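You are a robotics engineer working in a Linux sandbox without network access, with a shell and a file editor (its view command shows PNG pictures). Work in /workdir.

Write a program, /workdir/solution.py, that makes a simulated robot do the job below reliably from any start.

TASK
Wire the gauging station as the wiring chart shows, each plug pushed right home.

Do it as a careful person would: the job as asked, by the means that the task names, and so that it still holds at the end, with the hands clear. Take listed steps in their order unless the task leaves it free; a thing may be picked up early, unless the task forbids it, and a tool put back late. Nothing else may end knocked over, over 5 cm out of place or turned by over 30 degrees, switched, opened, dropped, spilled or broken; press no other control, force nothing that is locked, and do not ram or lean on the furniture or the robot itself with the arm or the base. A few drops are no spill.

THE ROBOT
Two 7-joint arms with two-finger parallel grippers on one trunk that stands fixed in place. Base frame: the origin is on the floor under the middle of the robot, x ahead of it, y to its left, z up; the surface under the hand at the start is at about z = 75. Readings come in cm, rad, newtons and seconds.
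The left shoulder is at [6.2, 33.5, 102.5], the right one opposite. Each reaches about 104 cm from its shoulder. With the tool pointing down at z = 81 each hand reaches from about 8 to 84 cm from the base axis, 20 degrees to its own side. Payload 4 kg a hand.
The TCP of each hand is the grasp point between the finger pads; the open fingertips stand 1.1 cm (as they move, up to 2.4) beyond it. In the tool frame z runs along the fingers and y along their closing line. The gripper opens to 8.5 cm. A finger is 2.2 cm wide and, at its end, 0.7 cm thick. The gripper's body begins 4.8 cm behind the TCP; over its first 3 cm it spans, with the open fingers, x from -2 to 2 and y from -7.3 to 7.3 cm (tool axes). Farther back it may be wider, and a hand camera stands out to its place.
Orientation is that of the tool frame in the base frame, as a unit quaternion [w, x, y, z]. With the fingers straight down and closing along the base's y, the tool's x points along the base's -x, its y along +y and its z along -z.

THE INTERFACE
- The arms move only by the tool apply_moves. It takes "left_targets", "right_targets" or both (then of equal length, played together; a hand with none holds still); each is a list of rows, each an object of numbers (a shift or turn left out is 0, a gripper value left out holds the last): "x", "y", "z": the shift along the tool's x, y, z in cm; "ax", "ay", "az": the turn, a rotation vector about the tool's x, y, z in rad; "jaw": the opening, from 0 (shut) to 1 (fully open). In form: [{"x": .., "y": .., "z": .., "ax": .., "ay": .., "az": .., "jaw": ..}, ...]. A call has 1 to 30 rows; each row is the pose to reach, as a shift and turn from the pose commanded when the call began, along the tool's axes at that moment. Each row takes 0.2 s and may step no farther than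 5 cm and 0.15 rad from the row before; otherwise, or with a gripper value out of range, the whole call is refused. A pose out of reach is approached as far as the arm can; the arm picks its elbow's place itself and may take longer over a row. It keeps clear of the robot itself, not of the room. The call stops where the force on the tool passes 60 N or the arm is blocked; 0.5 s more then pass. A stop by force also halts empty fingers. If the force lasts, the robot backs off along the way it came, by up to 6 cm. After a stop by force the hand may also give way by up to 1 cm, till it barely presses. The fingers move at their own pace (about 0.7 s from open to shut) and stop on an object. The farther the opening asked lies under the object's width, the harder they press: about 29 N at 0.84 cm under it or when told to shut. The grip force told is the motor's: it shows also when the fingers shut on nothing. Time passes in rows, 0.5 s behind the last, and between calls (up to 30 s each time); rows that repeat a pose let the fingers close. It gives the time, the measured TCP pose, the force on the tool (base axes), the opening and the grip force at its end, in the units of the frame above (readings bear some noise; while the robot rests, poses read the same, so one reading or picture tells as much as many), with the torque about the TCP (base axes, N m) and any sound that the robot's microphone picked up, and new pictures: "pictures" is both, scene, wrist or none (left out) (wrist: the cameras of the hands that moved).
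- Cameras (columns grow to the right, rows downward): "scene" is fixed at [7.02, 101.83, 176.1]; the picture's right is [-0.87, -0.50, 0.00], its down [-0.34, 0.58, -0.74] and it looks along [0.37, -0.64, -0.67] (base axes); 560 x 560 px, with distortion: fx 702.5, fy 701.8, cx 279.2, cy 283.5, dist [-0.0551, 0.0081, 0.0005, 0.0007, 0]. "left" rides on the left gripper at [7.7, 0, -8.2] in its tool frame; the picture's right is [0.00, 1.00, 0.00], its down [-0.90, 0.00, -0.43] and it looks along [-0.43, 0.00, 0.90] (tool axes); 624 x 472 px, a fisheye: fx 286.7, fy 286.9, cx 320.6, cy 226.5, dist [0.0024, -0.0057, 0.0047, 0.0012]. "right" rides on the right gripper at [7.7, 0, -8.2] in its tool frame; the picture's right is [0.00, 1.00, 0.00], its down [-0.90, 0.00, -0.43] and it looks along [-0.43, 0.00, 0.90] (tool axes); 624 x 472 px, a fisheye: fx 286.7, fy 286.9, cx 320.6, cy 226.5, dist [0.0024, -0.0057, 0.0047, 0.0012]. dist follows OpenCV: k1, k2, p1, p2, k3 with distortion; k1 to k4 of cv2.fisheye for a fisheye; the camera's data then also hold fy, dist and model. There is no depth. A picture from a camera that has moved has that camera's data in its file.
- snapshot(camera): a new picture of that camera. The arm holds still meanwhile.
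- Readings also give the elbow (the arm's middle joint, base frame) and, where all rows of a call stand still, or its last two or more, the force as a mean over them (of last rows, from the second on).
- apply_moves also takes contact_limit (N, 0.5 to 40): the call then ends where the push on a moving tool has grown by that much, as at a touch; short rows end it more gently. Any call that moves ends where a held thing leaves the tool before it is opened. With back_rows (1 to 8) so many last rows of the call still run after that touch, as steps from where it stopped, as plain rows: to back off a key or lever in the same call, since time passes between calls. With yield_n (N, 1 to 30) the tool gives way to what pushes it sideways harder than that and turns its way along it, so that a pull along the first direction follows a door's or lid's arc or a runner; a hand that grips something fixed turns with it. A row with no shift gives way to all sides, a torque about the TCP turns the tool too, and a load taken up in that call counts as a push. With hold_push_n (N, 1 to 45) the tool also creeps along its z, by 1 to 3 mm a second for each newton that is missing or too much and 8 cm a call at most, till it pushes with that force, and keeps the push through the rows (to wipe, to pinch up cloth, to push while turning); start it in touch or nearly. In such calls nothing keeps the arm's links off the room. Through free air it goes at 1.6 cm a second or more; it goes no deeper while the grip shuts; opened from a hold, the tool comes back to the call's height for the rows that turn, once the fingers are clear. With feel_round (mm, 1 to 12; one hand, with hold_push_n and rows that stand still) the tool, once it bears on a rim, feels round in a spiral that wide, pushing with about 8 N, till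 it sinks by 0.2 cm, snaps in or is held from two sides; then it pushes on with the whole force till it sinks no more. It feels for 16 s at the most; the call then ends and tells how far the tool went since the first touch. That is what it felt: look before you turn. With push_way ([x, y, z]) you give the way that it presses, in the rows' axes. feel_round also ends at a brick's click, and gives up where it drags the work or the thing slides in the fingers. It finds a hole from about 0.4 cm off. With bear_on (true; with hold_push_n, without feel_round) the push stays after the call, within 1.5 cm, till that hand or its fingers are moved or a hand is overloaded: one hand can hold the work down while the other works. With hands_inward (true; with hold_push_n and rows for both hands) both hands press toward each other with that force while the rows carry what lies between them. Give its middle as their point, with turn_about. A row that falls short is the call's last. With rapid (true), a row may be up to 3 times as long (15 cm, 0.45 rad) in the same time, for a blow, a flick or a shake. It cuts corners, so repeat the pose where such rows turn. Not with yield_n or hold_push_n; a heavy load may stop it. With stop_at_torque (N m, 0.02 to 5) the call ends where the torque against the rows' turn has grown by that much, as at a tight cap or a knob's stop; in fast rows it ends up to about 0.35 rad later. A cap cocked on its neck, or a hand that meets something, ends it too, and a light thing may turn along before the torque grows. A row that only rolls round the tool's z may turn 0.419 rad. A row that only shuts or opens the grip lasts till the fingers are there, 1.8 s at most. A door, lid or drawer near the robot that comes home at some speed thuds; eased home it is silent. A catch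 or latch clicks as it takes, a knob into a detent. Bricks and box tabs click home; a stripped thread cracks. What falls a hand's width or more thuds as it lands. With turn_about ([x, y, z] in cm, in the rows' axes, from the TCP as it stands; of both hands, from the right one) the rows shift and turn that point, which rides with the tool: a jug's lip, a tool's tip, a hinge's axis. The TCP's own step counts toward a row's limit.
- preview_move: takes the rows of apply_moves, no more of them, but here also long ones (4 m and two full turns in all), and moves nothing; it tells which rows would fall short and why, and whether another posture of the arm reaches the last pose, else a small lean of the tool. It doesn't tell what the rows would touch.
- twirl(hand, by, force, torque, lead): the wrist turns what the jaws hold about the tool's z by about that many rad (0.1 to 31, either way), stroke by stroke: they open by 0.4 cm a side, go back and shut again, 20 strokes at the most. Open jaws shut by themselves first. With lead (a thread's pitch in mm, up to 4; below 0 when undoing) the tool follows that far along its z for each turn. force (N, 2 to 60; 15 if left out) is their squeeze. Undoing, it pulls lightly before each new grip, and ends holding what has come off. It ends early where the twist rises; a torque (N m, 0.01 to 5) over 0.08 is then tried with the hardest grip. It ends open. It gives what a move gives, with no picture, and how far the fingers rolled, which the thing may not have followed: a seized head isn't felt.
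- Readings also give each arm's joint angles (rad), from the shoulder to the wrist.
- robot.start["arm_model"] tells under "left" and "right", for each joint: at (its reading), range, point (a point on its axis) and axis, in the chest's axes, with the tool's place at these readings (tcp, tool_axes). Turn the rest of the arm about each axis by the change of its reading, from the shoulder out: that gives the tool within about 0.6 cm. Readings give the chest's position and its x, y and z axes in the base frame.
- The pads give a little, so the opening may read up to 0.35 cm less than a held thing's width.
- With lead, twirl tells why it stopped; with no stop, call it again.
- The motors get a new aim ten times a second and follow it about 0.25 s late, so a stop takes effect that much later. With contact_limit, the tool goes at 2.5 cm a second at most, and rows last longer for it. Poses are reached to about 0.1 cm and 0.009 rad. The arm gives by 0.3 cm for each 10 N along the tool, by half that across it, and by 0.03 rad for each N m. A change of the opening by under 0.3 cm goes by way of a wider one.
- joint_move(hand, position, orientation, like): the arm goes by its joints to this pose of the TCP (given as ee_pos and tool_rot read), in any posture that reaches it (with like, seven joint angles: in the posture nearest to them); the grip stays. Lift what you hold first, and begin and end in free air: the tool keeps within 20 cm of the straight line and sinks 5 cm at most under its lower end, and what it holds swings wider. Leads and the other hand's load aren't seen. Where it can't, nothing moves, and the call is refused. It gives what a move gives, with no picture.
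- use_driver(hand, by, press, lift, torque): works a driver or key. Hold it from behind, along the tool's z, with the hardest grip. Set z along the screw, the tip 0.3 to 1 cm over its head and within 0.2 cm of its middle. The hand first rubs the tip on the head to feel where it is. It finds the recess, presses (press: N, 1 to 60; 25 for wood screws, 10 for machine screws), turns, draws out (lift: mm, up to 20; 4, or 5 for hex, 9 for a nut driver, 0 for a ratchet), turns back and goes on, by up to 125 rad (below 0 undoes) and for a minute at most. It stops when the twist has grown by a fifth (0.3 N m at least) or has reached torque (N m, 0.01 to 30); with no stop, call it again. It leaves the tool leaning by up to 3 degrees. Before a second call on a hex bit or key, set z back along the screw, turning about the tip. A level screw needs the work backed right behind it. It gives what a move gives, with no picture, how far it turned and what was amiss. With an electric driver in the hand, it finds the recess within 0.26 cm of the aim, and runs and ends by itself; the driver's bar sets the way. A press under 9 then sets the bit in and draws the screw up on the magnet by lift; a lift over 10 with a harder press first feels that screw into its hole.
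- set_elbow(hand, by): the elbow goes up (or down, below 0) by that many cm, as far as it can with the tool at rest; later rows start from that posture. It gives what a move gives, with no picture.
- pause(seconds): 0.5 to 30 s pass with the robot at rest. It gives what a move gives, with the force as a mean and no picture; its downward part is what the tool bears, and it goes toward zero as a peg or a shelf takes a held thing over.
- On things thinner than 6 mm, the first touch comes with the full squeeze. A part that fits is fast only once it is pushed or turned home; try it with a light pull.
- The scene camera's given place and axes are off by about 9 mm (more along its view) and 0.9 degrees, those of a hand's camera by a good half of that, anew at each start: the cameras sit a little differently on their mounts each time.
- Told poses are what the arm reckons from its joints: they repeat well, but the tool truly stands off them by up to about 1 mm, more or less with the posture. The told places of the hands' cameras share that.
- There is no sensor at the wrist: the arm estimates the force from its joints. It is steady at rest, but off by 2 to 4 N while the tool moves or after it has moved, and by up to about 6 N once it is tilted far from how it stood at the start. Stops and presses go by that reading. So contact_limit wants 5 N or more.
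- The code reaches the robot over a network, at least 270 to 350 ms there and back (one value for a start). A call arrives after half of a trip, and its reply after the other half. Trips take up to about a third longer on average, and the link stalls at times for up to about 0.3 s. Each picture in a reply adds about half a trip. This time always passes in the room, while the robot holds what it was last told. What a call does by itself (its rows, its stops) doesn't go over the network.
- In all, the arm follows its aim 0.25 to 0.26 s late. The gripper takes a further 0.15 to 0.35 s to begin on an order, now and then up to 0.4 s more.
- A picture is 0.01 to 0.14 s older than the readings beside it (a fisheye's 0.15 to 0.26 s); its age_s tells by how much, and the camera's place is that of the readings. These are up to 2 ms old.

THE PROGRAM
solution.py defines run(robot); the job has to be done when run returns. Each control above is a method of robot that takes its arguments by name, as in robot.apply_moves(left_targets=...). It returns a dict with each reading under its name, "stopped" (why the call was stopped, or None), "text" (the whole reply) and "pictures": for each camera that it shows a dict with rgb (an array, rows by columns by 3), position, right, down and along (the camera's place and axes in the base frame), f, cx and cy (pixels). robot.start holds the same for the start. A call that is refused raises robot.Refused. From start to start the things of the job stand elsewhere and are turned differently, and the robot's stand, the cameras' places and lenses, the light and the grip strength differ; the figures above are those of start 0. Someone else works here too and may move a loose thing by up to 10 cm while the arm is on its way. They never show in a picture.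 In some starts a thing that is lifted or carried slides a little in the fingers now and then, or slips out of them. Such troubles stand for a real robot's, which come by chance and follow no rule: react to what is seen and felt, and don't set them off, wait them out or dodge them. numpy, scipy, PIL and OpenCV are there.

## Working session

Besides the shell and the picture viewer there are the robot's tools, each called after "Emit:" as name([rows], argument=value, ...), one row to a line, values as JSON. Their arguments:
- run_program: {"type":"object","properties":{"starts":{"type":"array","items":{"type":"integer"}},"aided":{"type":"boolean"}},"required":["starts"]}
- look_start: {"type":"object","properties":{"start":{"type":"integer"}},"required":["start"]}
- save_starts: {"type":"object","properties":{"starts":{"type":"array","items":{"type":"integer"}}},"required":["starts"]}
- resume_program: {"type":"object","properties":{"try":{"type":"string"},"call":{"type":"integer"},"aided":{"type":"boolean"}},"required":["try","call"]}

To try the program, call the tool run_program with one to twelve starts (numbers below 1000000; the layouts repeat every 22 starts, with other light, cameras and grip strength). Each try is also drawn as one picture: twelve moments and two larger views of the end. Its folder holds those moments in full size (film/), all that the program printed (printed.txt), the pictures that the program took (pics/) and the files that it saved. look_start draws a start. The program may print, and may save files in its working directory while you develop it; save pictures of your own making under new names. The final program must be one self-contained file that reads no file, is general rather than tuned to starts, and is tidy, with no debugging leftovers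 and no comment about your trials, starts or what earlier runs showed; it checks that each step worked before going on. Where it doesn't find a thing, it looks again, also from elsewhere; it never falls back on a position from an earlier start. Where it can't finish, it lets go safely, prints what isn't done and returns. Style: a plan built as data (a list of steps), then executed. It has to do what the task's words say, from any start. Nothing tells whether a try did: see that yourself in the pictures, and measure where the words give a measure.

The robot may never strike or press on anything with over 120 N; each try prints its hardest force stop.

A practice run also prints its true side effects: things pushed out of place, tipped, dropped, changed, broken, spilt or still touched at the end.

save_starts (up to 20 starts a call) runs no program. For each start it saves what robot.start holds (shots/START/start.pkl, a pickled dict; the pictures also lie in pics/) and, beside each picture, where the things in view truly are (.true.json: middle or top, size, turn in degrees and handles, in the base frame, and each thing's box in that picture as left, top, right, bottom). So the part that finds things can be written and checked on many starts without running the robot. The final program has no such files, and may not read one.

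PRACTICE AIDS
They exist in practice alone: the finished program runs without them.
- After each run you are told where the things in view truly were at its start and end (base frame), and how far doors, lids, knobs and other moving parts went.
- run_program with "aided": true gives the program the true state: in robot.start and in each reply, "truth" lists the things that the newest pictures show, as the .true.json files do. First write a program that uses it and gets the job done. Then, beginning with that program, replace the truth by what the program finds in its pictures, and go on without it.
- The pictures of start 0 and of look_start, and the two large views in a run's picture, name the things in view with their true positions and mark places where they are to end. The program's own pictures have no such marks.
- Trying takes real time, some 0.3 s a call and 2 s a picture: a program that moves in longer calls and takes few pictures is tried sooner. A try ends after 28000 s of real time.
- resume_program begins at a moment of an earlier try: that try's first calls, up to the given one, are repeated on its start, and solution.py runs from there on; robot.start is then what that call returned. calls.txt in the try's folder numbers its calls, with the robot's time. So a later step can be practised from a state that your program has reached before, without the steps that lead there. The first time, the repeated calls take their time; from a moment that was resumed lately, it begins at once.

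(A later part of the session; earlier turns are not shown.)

View /workdir/tmp/m0.png

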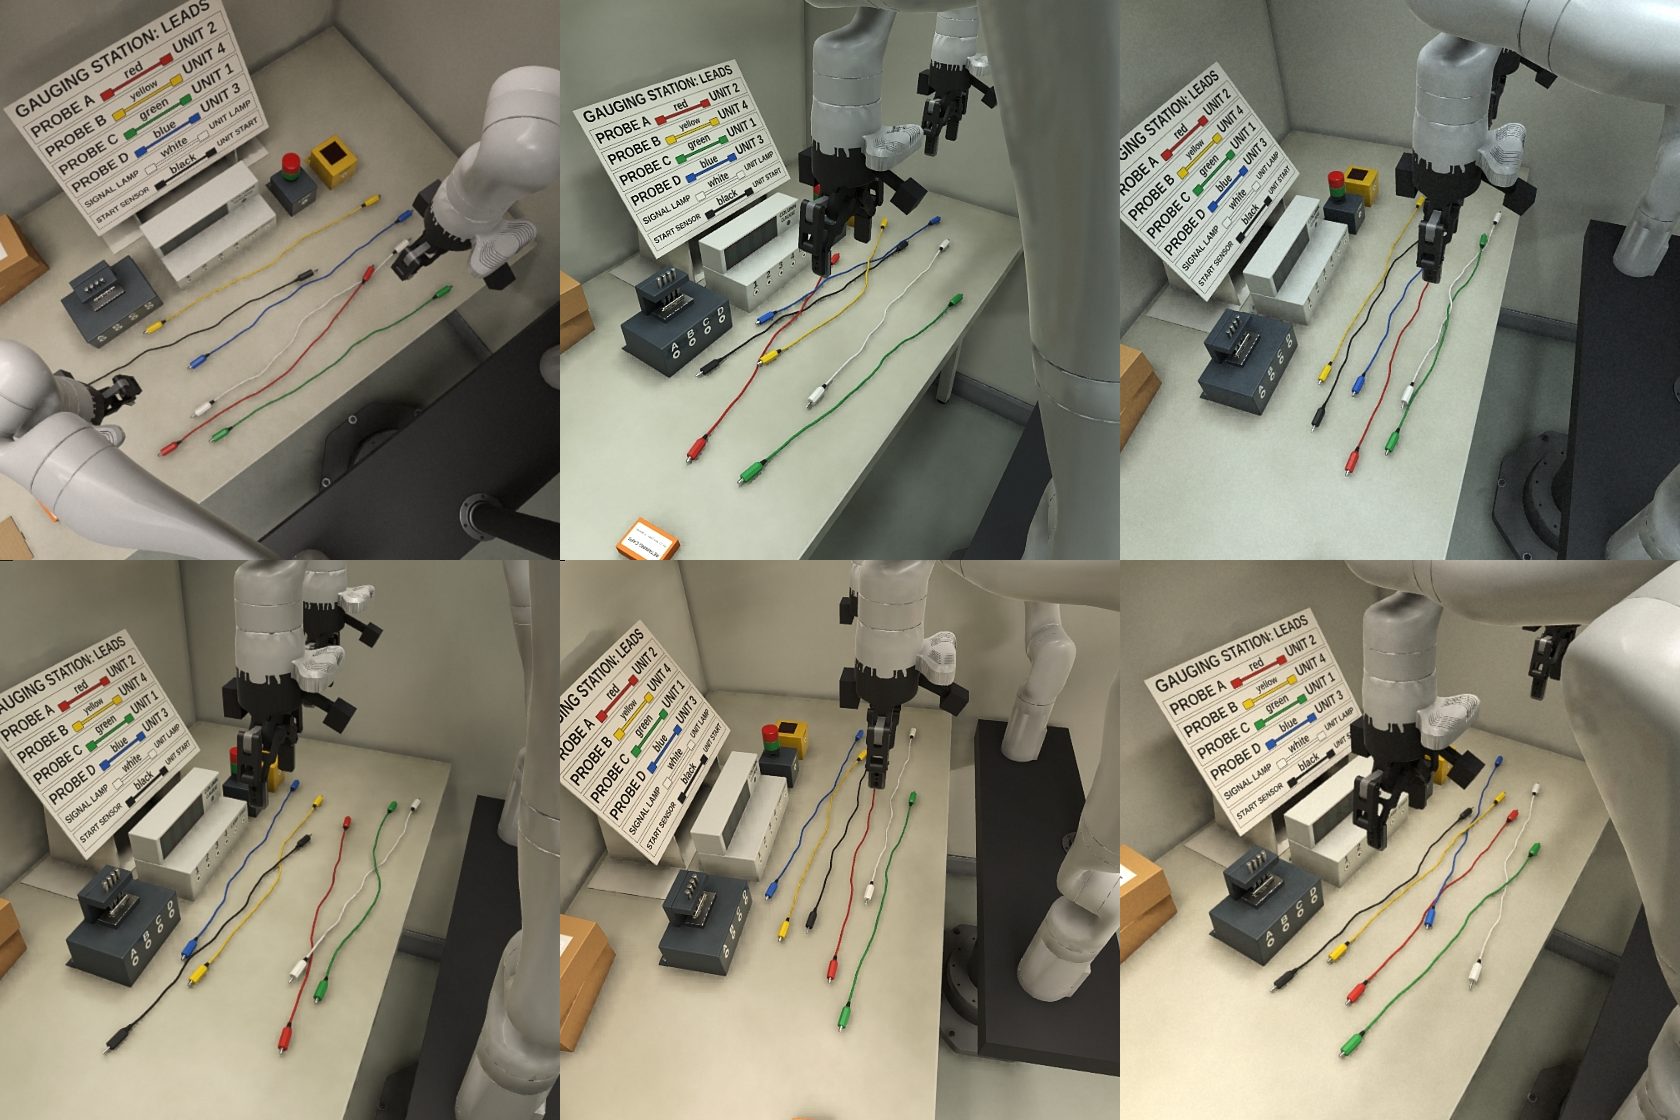

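View /workdir/tmp/m1.png

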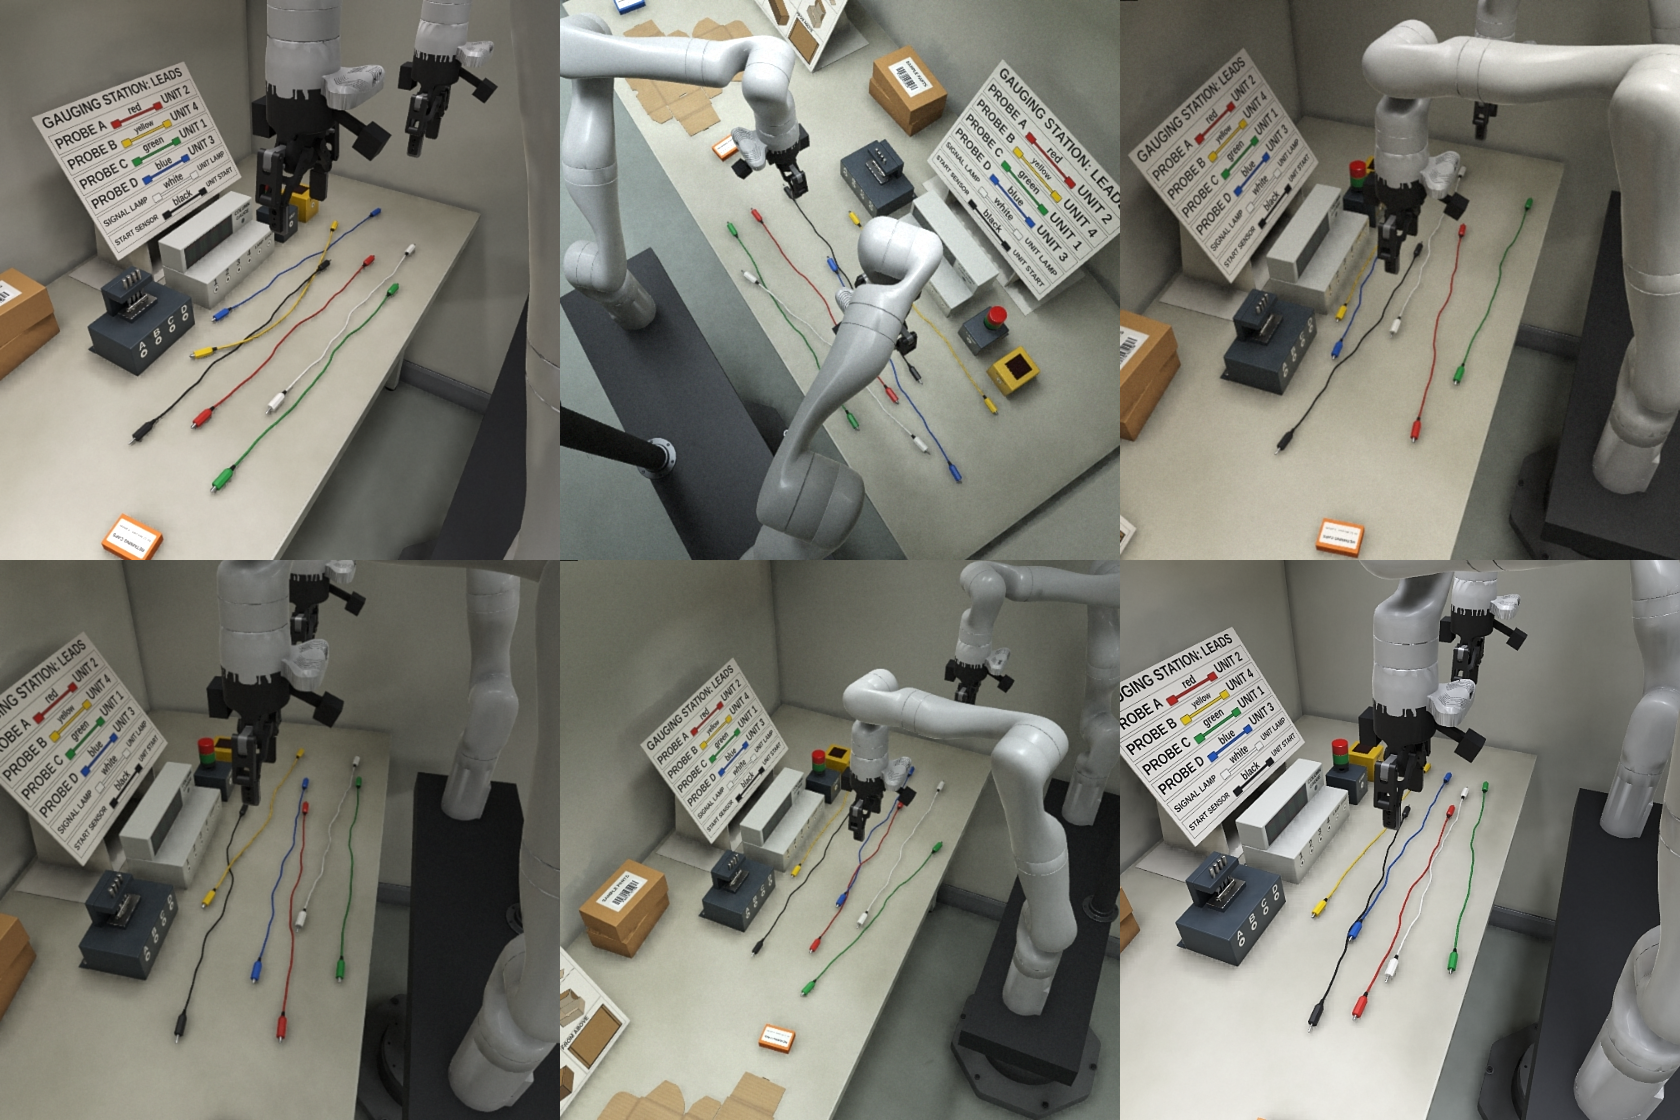

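```bash
cd /workdir; mkdir -p dev; cat > dev/geo.py <<'EOF'
import numpy as np, cv2, json, pickle
from scipy.spatial.transform import Rotation as Rot
def load(path):
    p=json.load(open(path.replace('.png','.json')))
    for k in ('position','right','down','along','dist'): p[k]=np.array(p[k],float)
    p['rgb']=cv2.imread(path)[:,:,::-1].copy()
    return p
def axes(p): return np.array([p['right'],p['down'],p['along']],float)
def project(p,P):
    P=np.asarray(P,float); c=(P-p['position'])@axes(p).T
    x,y,z=c[...,0],c[...,1],c[...,2]; k=p['dist']
    if p['model']=='fisheye':
        r=np.hypot(x,y)+1e-12; t=np.arctan2(r,z); t2=t*t
        s=t*(1+t2*(k[0]+t2*(k[1]+t2*(k[2]+t2*k[3]))))/r
        u,v=x*s,y*s
    else:
        x=x/z;y=y/z;r2=x*x+y*y; s=1+r2*(k[0]+r2*(k[1]+r2*k[4]))
        u=x*s+2*k[2]*x*y+k[3]*(r2+2*x*x); v=y*s+k[2]*(r2+2*y*y)+2*k[3]*x*y
    return np.stack([p['cx']+p['f']*u,p['cy']+p['fy']*v],-1)
def ray(p,uv):
    uv=np.asarray(uv,float); u=(uv[...,0]-p['cx'])/p['f']; v=(uv[...,1]-p['cy'])/p['fy']; k=p['dist']
    if p['model']=='fisheye':
        d=np.hypot(u,v)+1e-12; t=d.copy()
        for _ in range(8):
            t2=t*t; t=d/(1+t2*(k[0]+t2*(k[1]+t2*(k[2]+t2*k[3]))))
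        c=np.stack([np.sin(t)*u/d,np.sin(t)*v/d,np.cos(t)],-1)
    else:
        x,y=u.copy(),v.copy()
        for _ in range(8):
            r2=x*x+y*y; s=1+r2*(k[0]+r2*(k[1]+r2*k[4]))
            x=(u-2*k[2]*x*y-k[3]*(r2+2*x*x))/s; y=(v-k[2]*(r2+2*y*y)-2*k[3]*x*y)/s
        c=np.stack([x,y,np.ones_like(x)],-1); c/=np.linalg.norm(c,axis=-1,keepdims=True)
    return c@axes(p)
def on_z(p,uv,z):
    d=ray(p,uv); return p['position']+d*((z-p['position'][2])/d[...,2])[...,None]
def plane(p,o,eu,ev,nu,nv,interp=cv2.INTER_CUBIC):
    U,V=np.meshgrid(np.arange(nu),np.arange(nv))
    P=np.asarray(o,float)+U[...,None]*np.asarray(eu,float)+V[...,None]*np.asarray(ev,float)
    m=project(p,P).astype(np.float32)
    return cv2.remap(p['rgb'],m[...,0],m[...,1],interp)
def top(p,z=75,s=0.1,x1=100,y1=60,x0=20,y0=-60):
    return plane(p,[x1,y1,z],[0,-s,0],[-s,0,0],int((y1-y0)/s),int((x1-x0)/s))
def triang(ps,uvs):
    A=np.zeros((3,3));b=np.zeros(3)
    for p,uv in zip(ps,uvs):
        d=ray(p,uv); M=np.eye(3)-np.outer(d,d); A+=M; b+=M@p['position']
    return np.linalg.solve(A,b)
def save(n,im): cv2.imwrite(n,np.ascontiguousarray(im[:,:,::-1]) if im.ndim==3 else im)
EOF
python3 -c "
import sys; sys.path.insert(0,'dev')
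from geo import *
ims=[]
for c in ['left','right']:
    p=load(f'shots/0/pics/000_{c}.png'); im=top(p,x1=105,x0=30)
    for x in range(30,106,10): cv2.putText(im,str(x),(0,int((105-x)*10)),0,0.5,(255,0,0)); cv2.line(im,(0,int((105-x)*10)),(1200,int((105-x)*10)),(255,0,0))
    for y in range(-60,61,10): cv2.putText(im,str(y),(int((60-y)*10),20),0,0.5,(255,0,0)); cv2.line(im,(int((60-y)*10),0),(int((60-y)*10),800),(255,0,0))
    ims.append(im)
save('tmp/a.png',np.vstack(ims))
"
```

```text
(no output)
```

View /workdir/tmp/a.png

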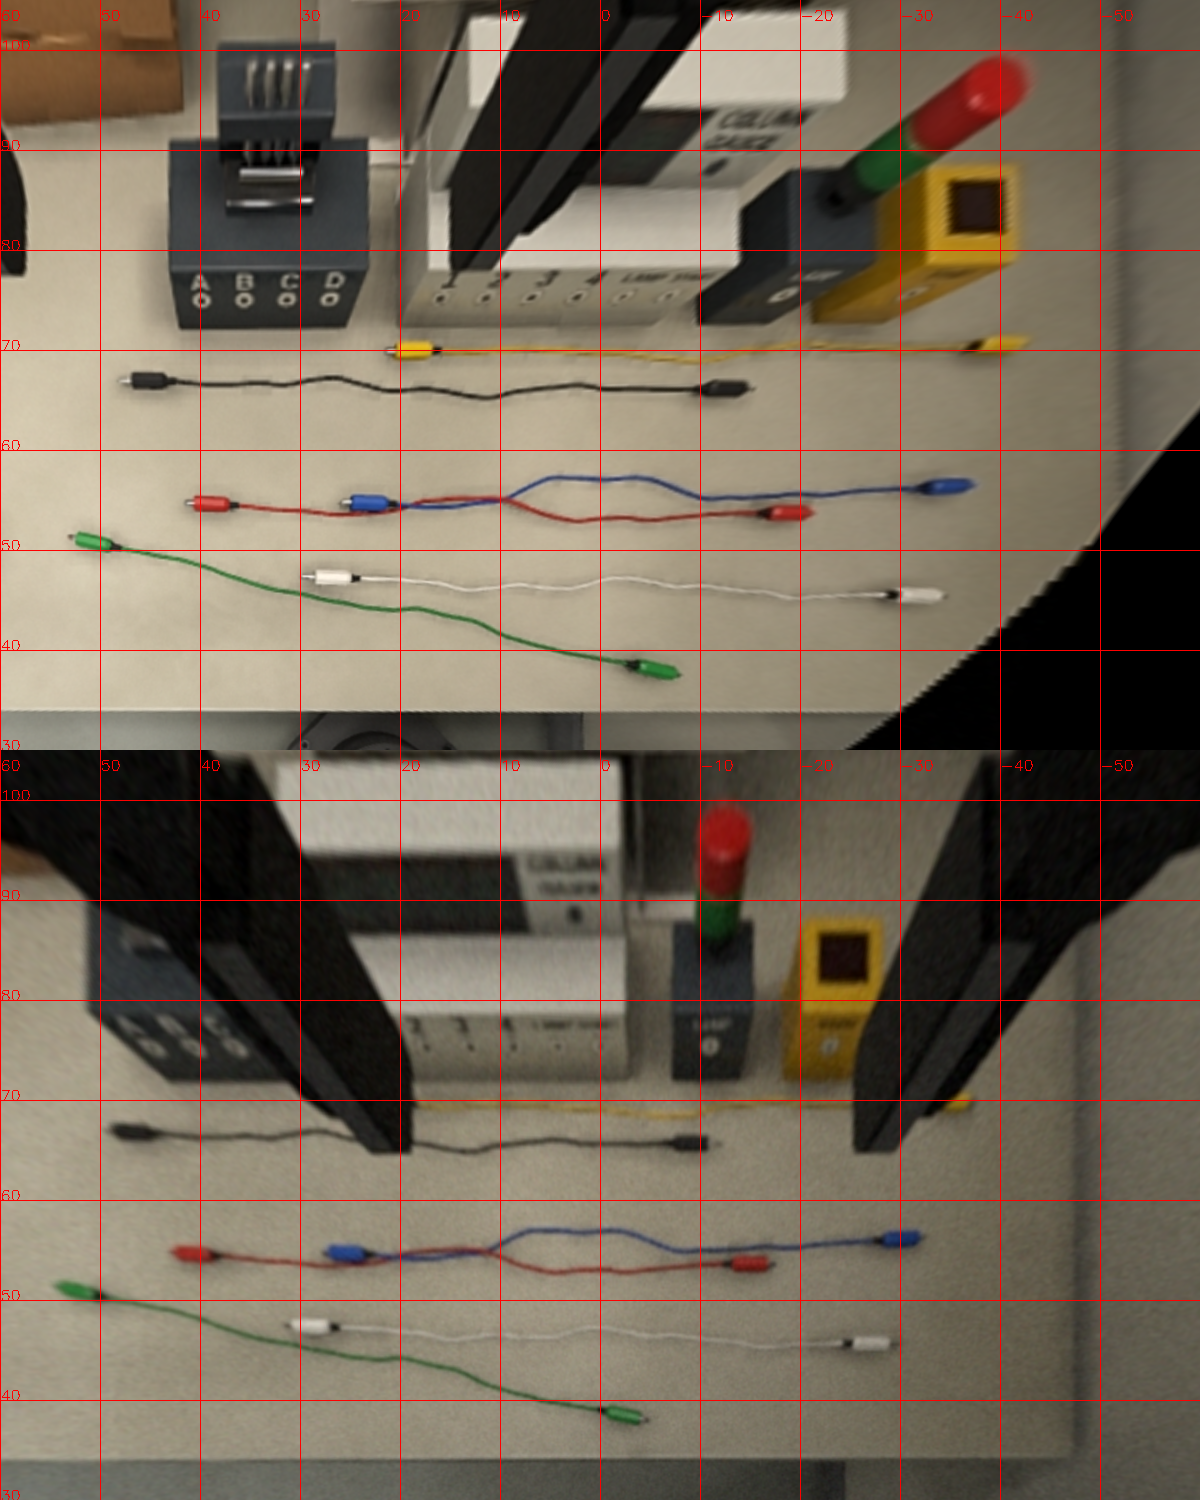

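```bash
cd /workdir; cat > dev/base.py <<'EOF'
import numpy as np, cv2, pickle
from scipy.spatial.transform import Rotation as Rot
def quat_to_R(q): return Rot.from_quat([q[1],q[2],q[3],q[0]]).as_matrix()
def R_to_quat(R):
    q=Rot.from_matrix(R).as_quat(); return [float(q[3]),float(q[0]),float(q[1]),float(q[2])]
def tool_R(yaw=0.0,tilt=0.0,roll=0.0):
    """yaw: heading of tool -x; tilt>0: fingers point forward along heading"""
    return Rot.from_euler('z',yaw).as_matrix()@Rot.from_euler('x',roll).as_matrix()@Rot.from_euler('y',-tilt).as_matrix()@np.diag([-1.,1,-1])
class Arm:
    def __init__(s,robot,hand):
        s.r=robot;s.h=hand;s.upd(robot.start); s.p=s.mp.copy(); s.R=s.mR.copy(); s.jaw=1.0
    def upd(s,d):
        s.d=d; s.mp=np.array(d[s.h+'_ee_pos']); s.mR=quat_to_R(d[s.h+'_tool_rot'])
        s.F=np.array(d[s.h+'_wrist_force']); s.w=d[s.h+'_gripper_width']
    def go(s,p=None,R=None,jaw=None,step=4.0,astep=0.13,hold=0,pictures=None,**kw):
        p=s.p if p is None else np.array(p,float); R=s.R if R is None else R
        while True:
            dp=s.R.T@(p-s.p); dr=Rot.from_matrix(s.R.T@R).as_rotvec()
            n=max(1,int(np.ceil(max(np.linalg.norm(dp)/step,np.linalg.norm(dr)/astep))))
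            m=min(n,30-hold); rows=[]
            for i in range(1,m+1):
                f=i/n; r=dict(zip(('x','y','z','ax','ay','az'),map(float,np.r_[dp*f,dr*f])))
                if jaw is not None: r['jaw']=float(jaw)
                rows.append(r)
            if m==n: rows+= [rows[-1]]*hold
            a={s.h+'_targets':rows}
            if pictures and m==n: a['pictures']=pictures
            d=s.r.apply_moves(**a,**kw); s.upd(d)
            if d['stopped']:
                s.p=s.mp.copy(); s.R=s.mR.copy(); print('STOP',d['stopped']); return d
            s.p=s.p+s.R@dp*(m/n); s.R=s.R@Rot.from_rotvec(dr*m/n).as_matrix()
            if m==n: return d
    def snap(s): return s.r.snapshot(camera=s.h)['pictures'][s.h]
EOF
cat dev/base.py > solution.py; cat >> solution.py <<'EOF'
def run(robot):
    L=Arm(robot,'left'); R=Arm(robot,'right')
    R.go([40,-30,112])
    log=[]
    def shot(A,name):
        d=robot.snapshot(camera=A.h); p=d['pictures'][A.h]
        log.append((name,{k:v for k,v in d.items()})); print(name,A.p.round(2),A.mp,A.F,d.get('t'),d[A.h+'_joint angles'] if A.h+'_joint angles' in d else d.keys())
    d=L.go([60,33,92],tool_R(0,0)); print(d['text']); shot(L,'a')
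    L.go([66,33,84],tool_R(0,0)); shot(L,'b')
    L.go([66,33,81],tool_R(0,0.2)); shot(L,'c')
    L.go([66,14,81],tool_R(0,0.2)); shot(L,'d')
    L.go([66,4,81],tool_R(0,0.2)); shot(L,'e')
    L.go([66,4,81],tool_R(0,0.0),jaw=0.16,hold=4); shot(L,'f')
    L.go([54,39.4,86],tool_R(np.pi/2,0.0),jaw=0.4); shot(L,'g')
    L.go([54.2,39.4,78],tool_R(np.pi/2,0.0),jaw=0.4); shot(L,'h')
    L.go([54.2,39.4,82]);
    L.go([66.3,45.7,82]); L.go([66.3,45.7,78]); shot(L,'i')
    robot.snapshot(camera='scene')
    L.go([55,45,100],tool_R(0,0))
    R.go([66,-10,81],tool_R(0,0.2)); shot(R,'j')
    R.go([66,-21,81],tool_R(0,0.2)); shot(R,'k')
    robot.snapshot(camera='scene')
    R.go([60,-21,100],tool_R(0,0.6)); shot(R,'l')
    pickle.dump(log,open('log.pkl','wb'))
EOF
```

```text
(no output)
```

Emit:
run_program(starts=[0])

```text
start 0: the program ran to its end; ended at 41 s after 30 calls; force stops 1, the hardest at 67 N; side effects: none; picture: runs/004_start0/film.png
truly, at the start (base frame, cm): green lead middle [44.4, 24.0, 75.2]; green plug middle [50.5, 50.8, 75.7], turned -52.0 degrees; green plug middle [38.3, -2.8, 75.7], turned -79.0 degrees; white lead middle [46.1, 0.3, 75.2]; white plug middle [47.1, 28.0, 75.7], turned -111.0 degrees; white plug middle [45.3, -27.3, 75.7], turned -44.0 degrees; red lead middle [53.5, 12.1, 75.3]; red plug middle [54.2, 39.4, 75.7], turned -4.0 degrees; red plug middle [53.1, -15.2, 75.7], turned -150.0 degrees; blue lead middle [55.3, -2.8, 75.3]; blue plug middle [54.3, 24.3, 75.8], turned -157.0 degrees; blue plug middle [55.6, -30.1, 75.7], turned -48.0 degrees; black lead middle [65.7, 18.0, 75.2]; black plug middle [66.3, 45.7, 75.7], turned -63.0 degrees; black plug middle [65.1, -9.7, 75.7], turned -101.0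 degrees; yellow lead middle [69.0, -7.4, 75.2]
truly, at the end (base frame, cm): green lead middle [44.4, 24.0, 75.2]; green plug middle [50.5, 50.8, 75.7], turned -52.0 degrees; green plug middle [38.3, -2.8, 75.7], turned -79.0 degrees; white lead middle [46.1, 0.3, 75.2]; white plug middle [47.1, 28.0, 75.7], turned -111.0 degrees; white plug middle [45.3, -27.3, 75.7], turned -44.0 degrees; red lead middle [53.5, 12.1, 75.3]; red plug middle [54.2, 39.4, 75.7], turned -4.0 degrees; red plug middle [53.1, -15.2, 75.7], turned -150.0 degrees; blue lead middle [55.3, -2.8, 75.3]; blue plug middle [54.3, 24.3, 75.8], turned -157.0 degrees; blue plug middle [55.6, -30.1, 75.7], turned -48.0 degrees; black lead middle [65.3, 19.8, 75.3]; black plug middle [66.4, 47.1, 75.7], turned -21.0 degrees; black plug middle [65.1, -7.4, 75.7], turned -176.0 degrees; yellow lead middle [69.0, -7.4, 75.2]
t: 4.7
left_ee_pos: [59.99, 33.04, 91.88]
left_tool_rot: [-0.001, 0.001, 1.0, 0.0]
left_wrist_force: [-0.1, -1.1, 0.8]
left_moment: [0.22, 0.06, 0.11]
left_gripper_width: 8.51
left_grasp_force: 0.0
left_joint angles: [0.407, 0.731, 0.756, 1.372, -0.506, 1.236, -2.752]
left_elbow: [32.41, 22.4, 133.51]
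right_ee_pos: [39.98, -30.0, 112.0]
right_tool_rot: [0.0, 0.0, 1.0, 0.0]
right_wrist_force: [-2.5, 0.8, -1.7]
right_moment: [0.0, -0.33, 0.0]
right_gripper_width: 8.51
right_grasp_force: 0.1
right_joint angles: [0.101, 0.065, 0.019, 1.555, -0.002, 1.522, 3.061]
right_elbow: [8.7, -33.32, 144.51]
left joints allow a turn about the tool's z of: [6.283, -0.524]
chest position: [0.01, 0.01, 102.48]
chest axes: [[1.0, 0.0, 0.0], [0.0, 1.0, 0.0], [0.0, 0.0, 1.0]]
a [60. 33. 92.] [59.99 33.04 91.88] [-0.1 -1.1  0.8] None dict_keys(['stopped', 'text', 'taken', 'pictures'])
b [66. 33. 84.] [65.99 33.01 83.98] [-1.1 -0.9  0.3] None dict_keys(['stopped', 'text', 'taken', 'pictures'])
c [66. 33. 81.] [66.   33.   81.06] [-0.4  0.1 -0.1] None dict_keys(['stopped', 'text', 'taken', 'pictures'])
d [66. 14. 81.] [66.03 14.08 80.96] [-0.6  0.8 -1.1] None dict_keys(['stopped', 'text', 'taken', 'pictures'])
e [66.  4. 81.] [65.99  4.03 81.03] [-0.2  1.2 -0.3] None dict_keys(['stopped', 'text', 'taken', 'pictures'])
f [66.  4. 81.] [65.8   3.98 80.98] [ 0.2 -1.4  0.3] None dict_keys(['stopped', 'text', 'taken', 'pictures'])
g [54.  39.4 86. ] [65.42  4.9  81.07] [-0.4  0.2 -0.4] None dict_keys(['stopped', 'text', 'taken', 'pictures'])
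STOP stopped in row 3 (left hand): the force on the tool passed its limit at 67 N (the readings are from after the stop); the commanded pose is now the measured one
h [65.59  4.62 77.66] [65.59  4.62 77.66] [-1.8  1.   5.3] None dict_keys(['stopped', 'text', 'taken', 'pictures'])
i [66.3 45.7 78. ] [66.29 45.9  78.62] [-4.9 -0.5 10.6] None dict_keys(['stopped', 'text', 'taken', 'pictures'])
j [ 66. -10.  81.] [66.04 -9.93 80.97] [-2.5 -0.1 -2.2] None dict_keys(['stopped', 'text', 'taken', 'pictures'])
k [ 66. -21.  81.] [ 65.93 -20.88  80.97] [-4.1 -0.7 -1.5] None dict_keys(['stopped', 'text', 'taken', 'pictures'])
l [ 60. -21. 100.] [ 59.94 -20.95 100.07] [-2.2 -0.2 -3.1] None dict_keys(['stopped', 'text', 'taken', 'pictures'])
```

```bash
ls /workdir/runs/*
```

```text
/workdir/runs/002_start1:
pics

/workdir/runs/004_start0:
calls.txt
film
film.png
log.pkl
pics
printed.txt
solution.py
```

```bash
cd /workdir/runs/004_start0; cat calls.txt | cut -c1-260; ls pics film; python3 -c "
import pickle
l=pickle.load(open('log.pkl','rb')); print(l[0][1]['text'], l[0][1]['taken'])"
```

```text
1 2.6 s apply_moves
2 4.7 s apply_moves
3 5.2 s snapshot
4 6.8 s apply_moves
5 7.2 s snapshot
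6 8.7 s apply_moves
7 9.1 s snapshot
8 11.2 s apply_moves
9 11.6 s snapshot
10 13.3 s apply_moves
11 13.7 s snapshot
12 16.4 s apply_moves
13 16.8 s snapshot
14 18.6 s apply_moves
15 19.0 s snapshot
16 21.3 s apply_moves
17 21.7 s snapshot
18 24.8 s apply_moves
19 26.6 s apply_moves
20 27.7 s apply_moves
21 28.1 s snapshot
22 28.6 s snapshot
23 31.1 s apply_moves
24 34.5 s apply_moves
25 34.9 s snapshot
26 37.3 s apply_moves
27 37.7 s snapshot
28 38.3 s snapshot
29 40.4 s apply_moves
30 40.8 s snapshot
film:
00_0s.png
01_5s.png
02_11s.png
03_11s.png
04_16s.png
05_22s.png
06_28s.png
07_29s.png
08_34s.png
09_34s.png
10_38s.png
11_41s.png

pics:
000_left.json
000_left.png
000_right.json
000_right.png
000_scene.json
000_scene.png
003_left.json
003_left.png
006_left.json
006_left.png
008_left.json
008_left.png
011_left.json
011_left.png
013_left.json
013_left.png
016_left.json
016_left.png
018_left.json
018_left.png
020_left.json
020_left.png
026_left.json
026_left.png
027_scene.json
027_scene.png
031_right.json
031_right.png
033_right.json
033_right.png
034_scene.json
034_scene.png
036_right.json
036_right.png
taken 
```

View /workdir/runs/004_start0/film.png

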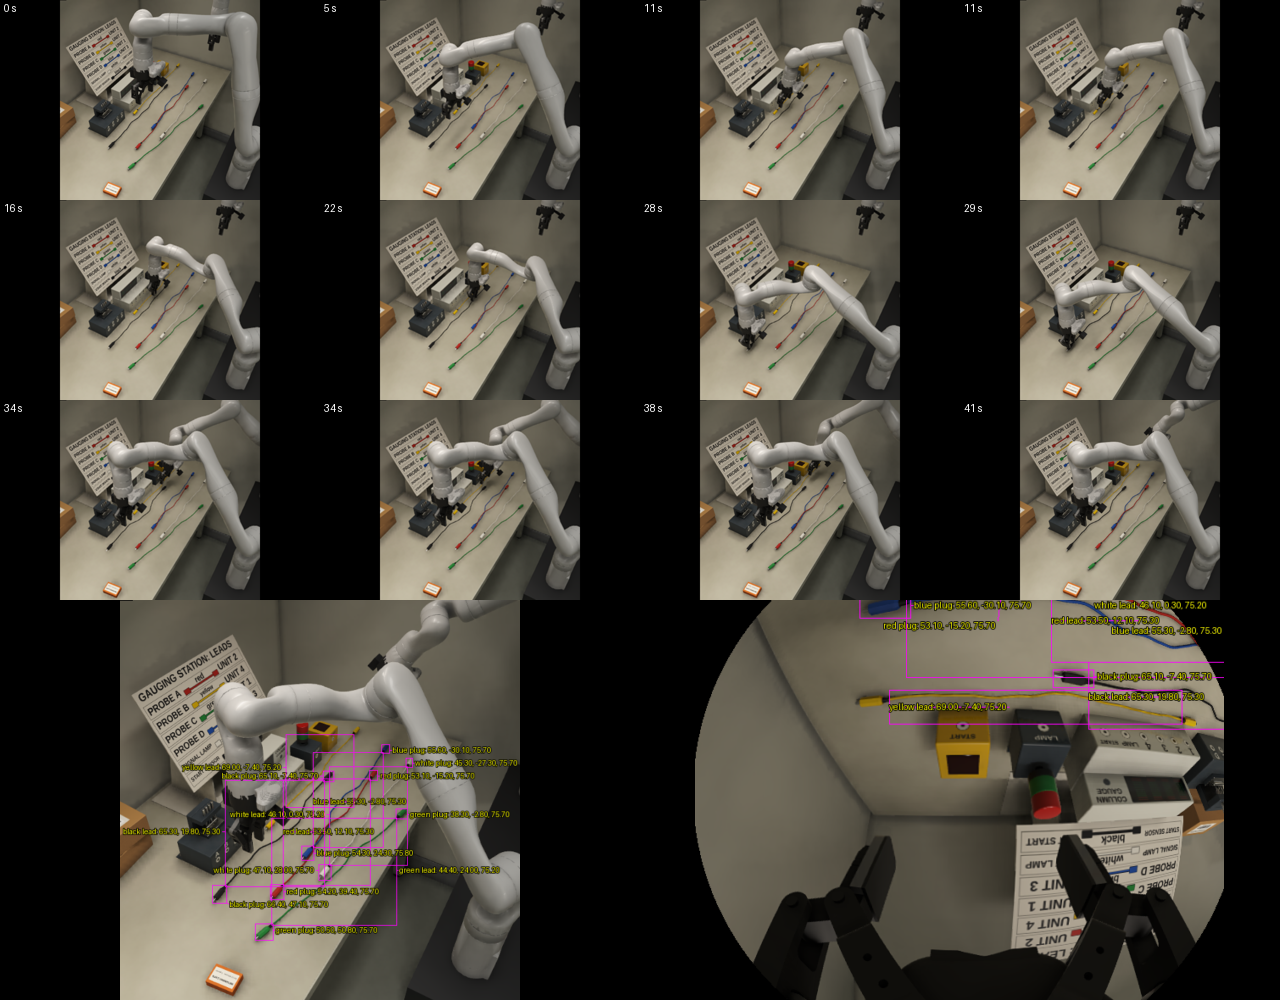

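```bash
cd /workdir/runs/004_start0; python3 -c "
import cv2,numpy as np
n=['006_left','008_left','011_left','013_left','016_left','026_left','031_right','033_right','036_right']
ims=[cv2.imread(f'pics/{i}.png')[::-1,::-1] for i in n]
cv2.imwrite('/workdir/tmp/a.png',np.vstack([np.hstack(ims[i:i+3]) for i in (0,3,6)]))
"
```

```text
(no output)
```

View /workdir/tmp/a.png

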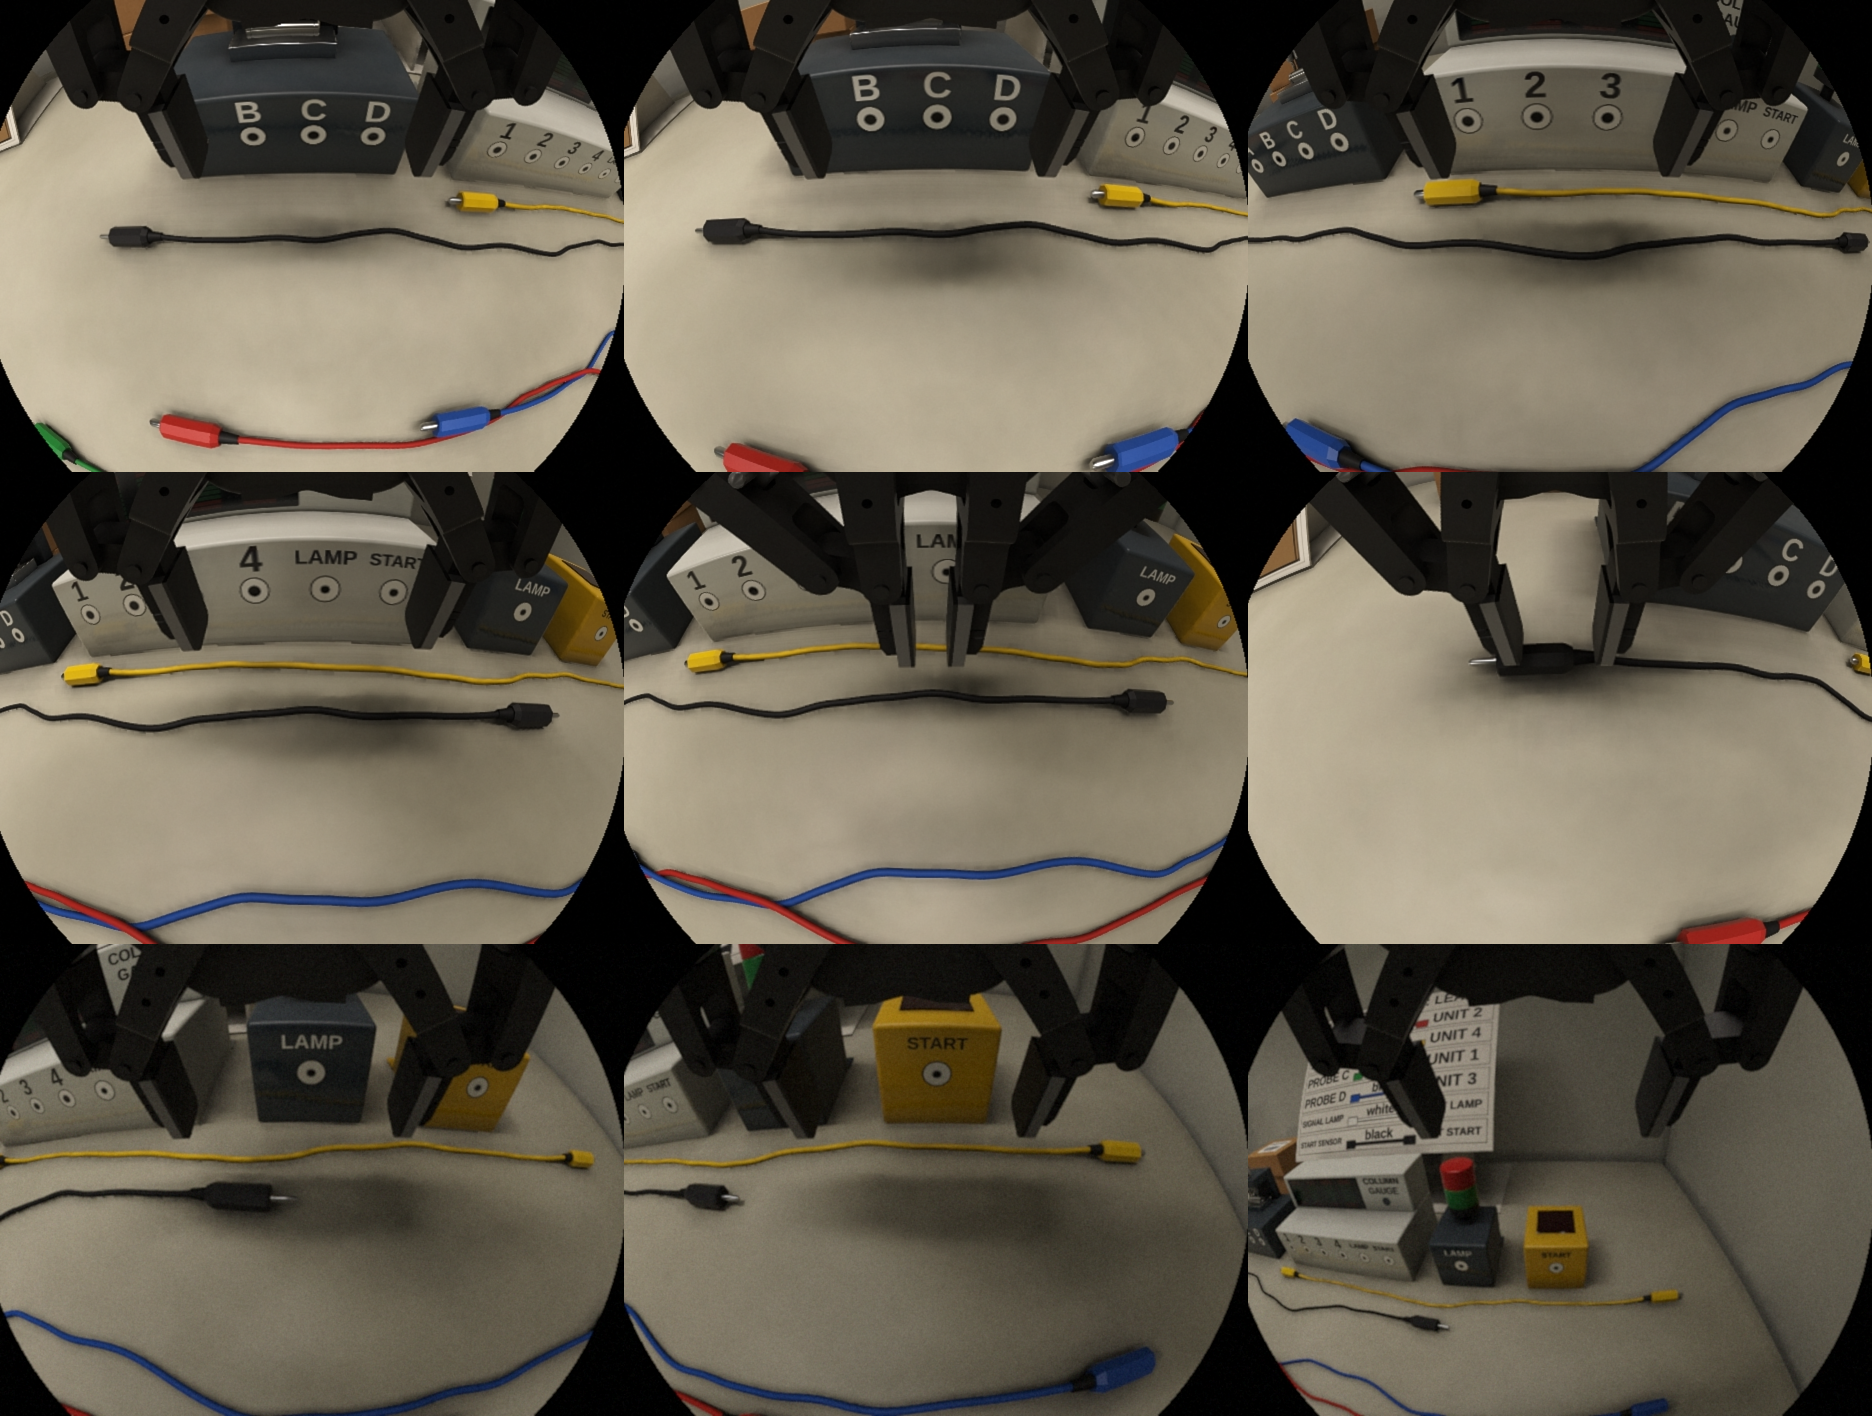

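```bash
cd /workdir; python3 -c "
import sys; sys.path.insert(0,'dev')
from geo import *
D='runs/004_start0/pics/'
def uv(x,y): return (623-x%624,471-y%472)
P={n:load(D+n+'.png') for n in ['003_left','006_left','008_left','011_left','013_left','016_left','026_left','031_right','033_right','036_right']}
def T(*a): print(triang([P[k] for k,_ in a],[uv(*u) for _,u in a]).round(2))
T(('006_left',(253,135)),('008_left',(871,119)),('011_left',(1280,159)))
T(('006_left',(313,134)),('008_left',(937,117)),('011_left',(1305,151)))
T(('006_left',(372,136)),('008_left',(1003,119)),('011_left',(1340,141)))
T(('006_left',(497,149)),('008_left',(1135,137)),('011_left',(1468,121)),('013_left',(90,614)))
T(('006_left',(534,156)),('011_left',(1536,117)),('013_left',(134,605)))
T(('006_left',(563,162)),('011_left',(1607,117)))
T(('006_left',(585,169)),('013_left',(254,590)))
T(('011_left',(1727,130)),('013_left',(325,589)))
T(('011_left',(1771,139)),('013_left',(394,592)))
T(('011_left',(1843,159)),('013_left',(523,611)),('031_right',(311,1073)))
T(('031_right',(477,1086)),('033_right',(936,1074)))
ims=[]
for n,y in [('008_left',33),('011_left',14),('013_left',4),('031_right',-10),('033_right',-21)]:
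    ims.append(plane(P[n],[71.9,y+10,84],[0,-.025,0],[0,0,-.025],800,400))
ims.append(plane(P['026_left'],[71.5,56,75.7],[0,-.025,0],[-.025,0,0],800,400))
ims.append(plane(P['031_right'],[70,0,75.7],[0,-.025,0],[-.025,0,0],800,400))
ims.append(plane(P['011_left'],[73,26,75.7],[0,-.025,0],[-.025,0,0],800,400))
save('tmp/a.png',np.vstack([np.hstack(ims[i:i+2]) for i in (0,2,4,6)]))
"
```

```text
[71.85 36.17 79.41]
[71.66 32.34 79.58]
[71.75 28.5  79.59]
[71.59 18.69 79.71]
[71.52 14.69 79.77]
[71.52 10.76 80.02]
[71.54  6.72 79.86]
[71.48  2.75 79.81]
[71.43 -1.24 79.9 ]
[ 70.78 -10.48  80.  ]
[ 71.45 -21.42  78.89]
```

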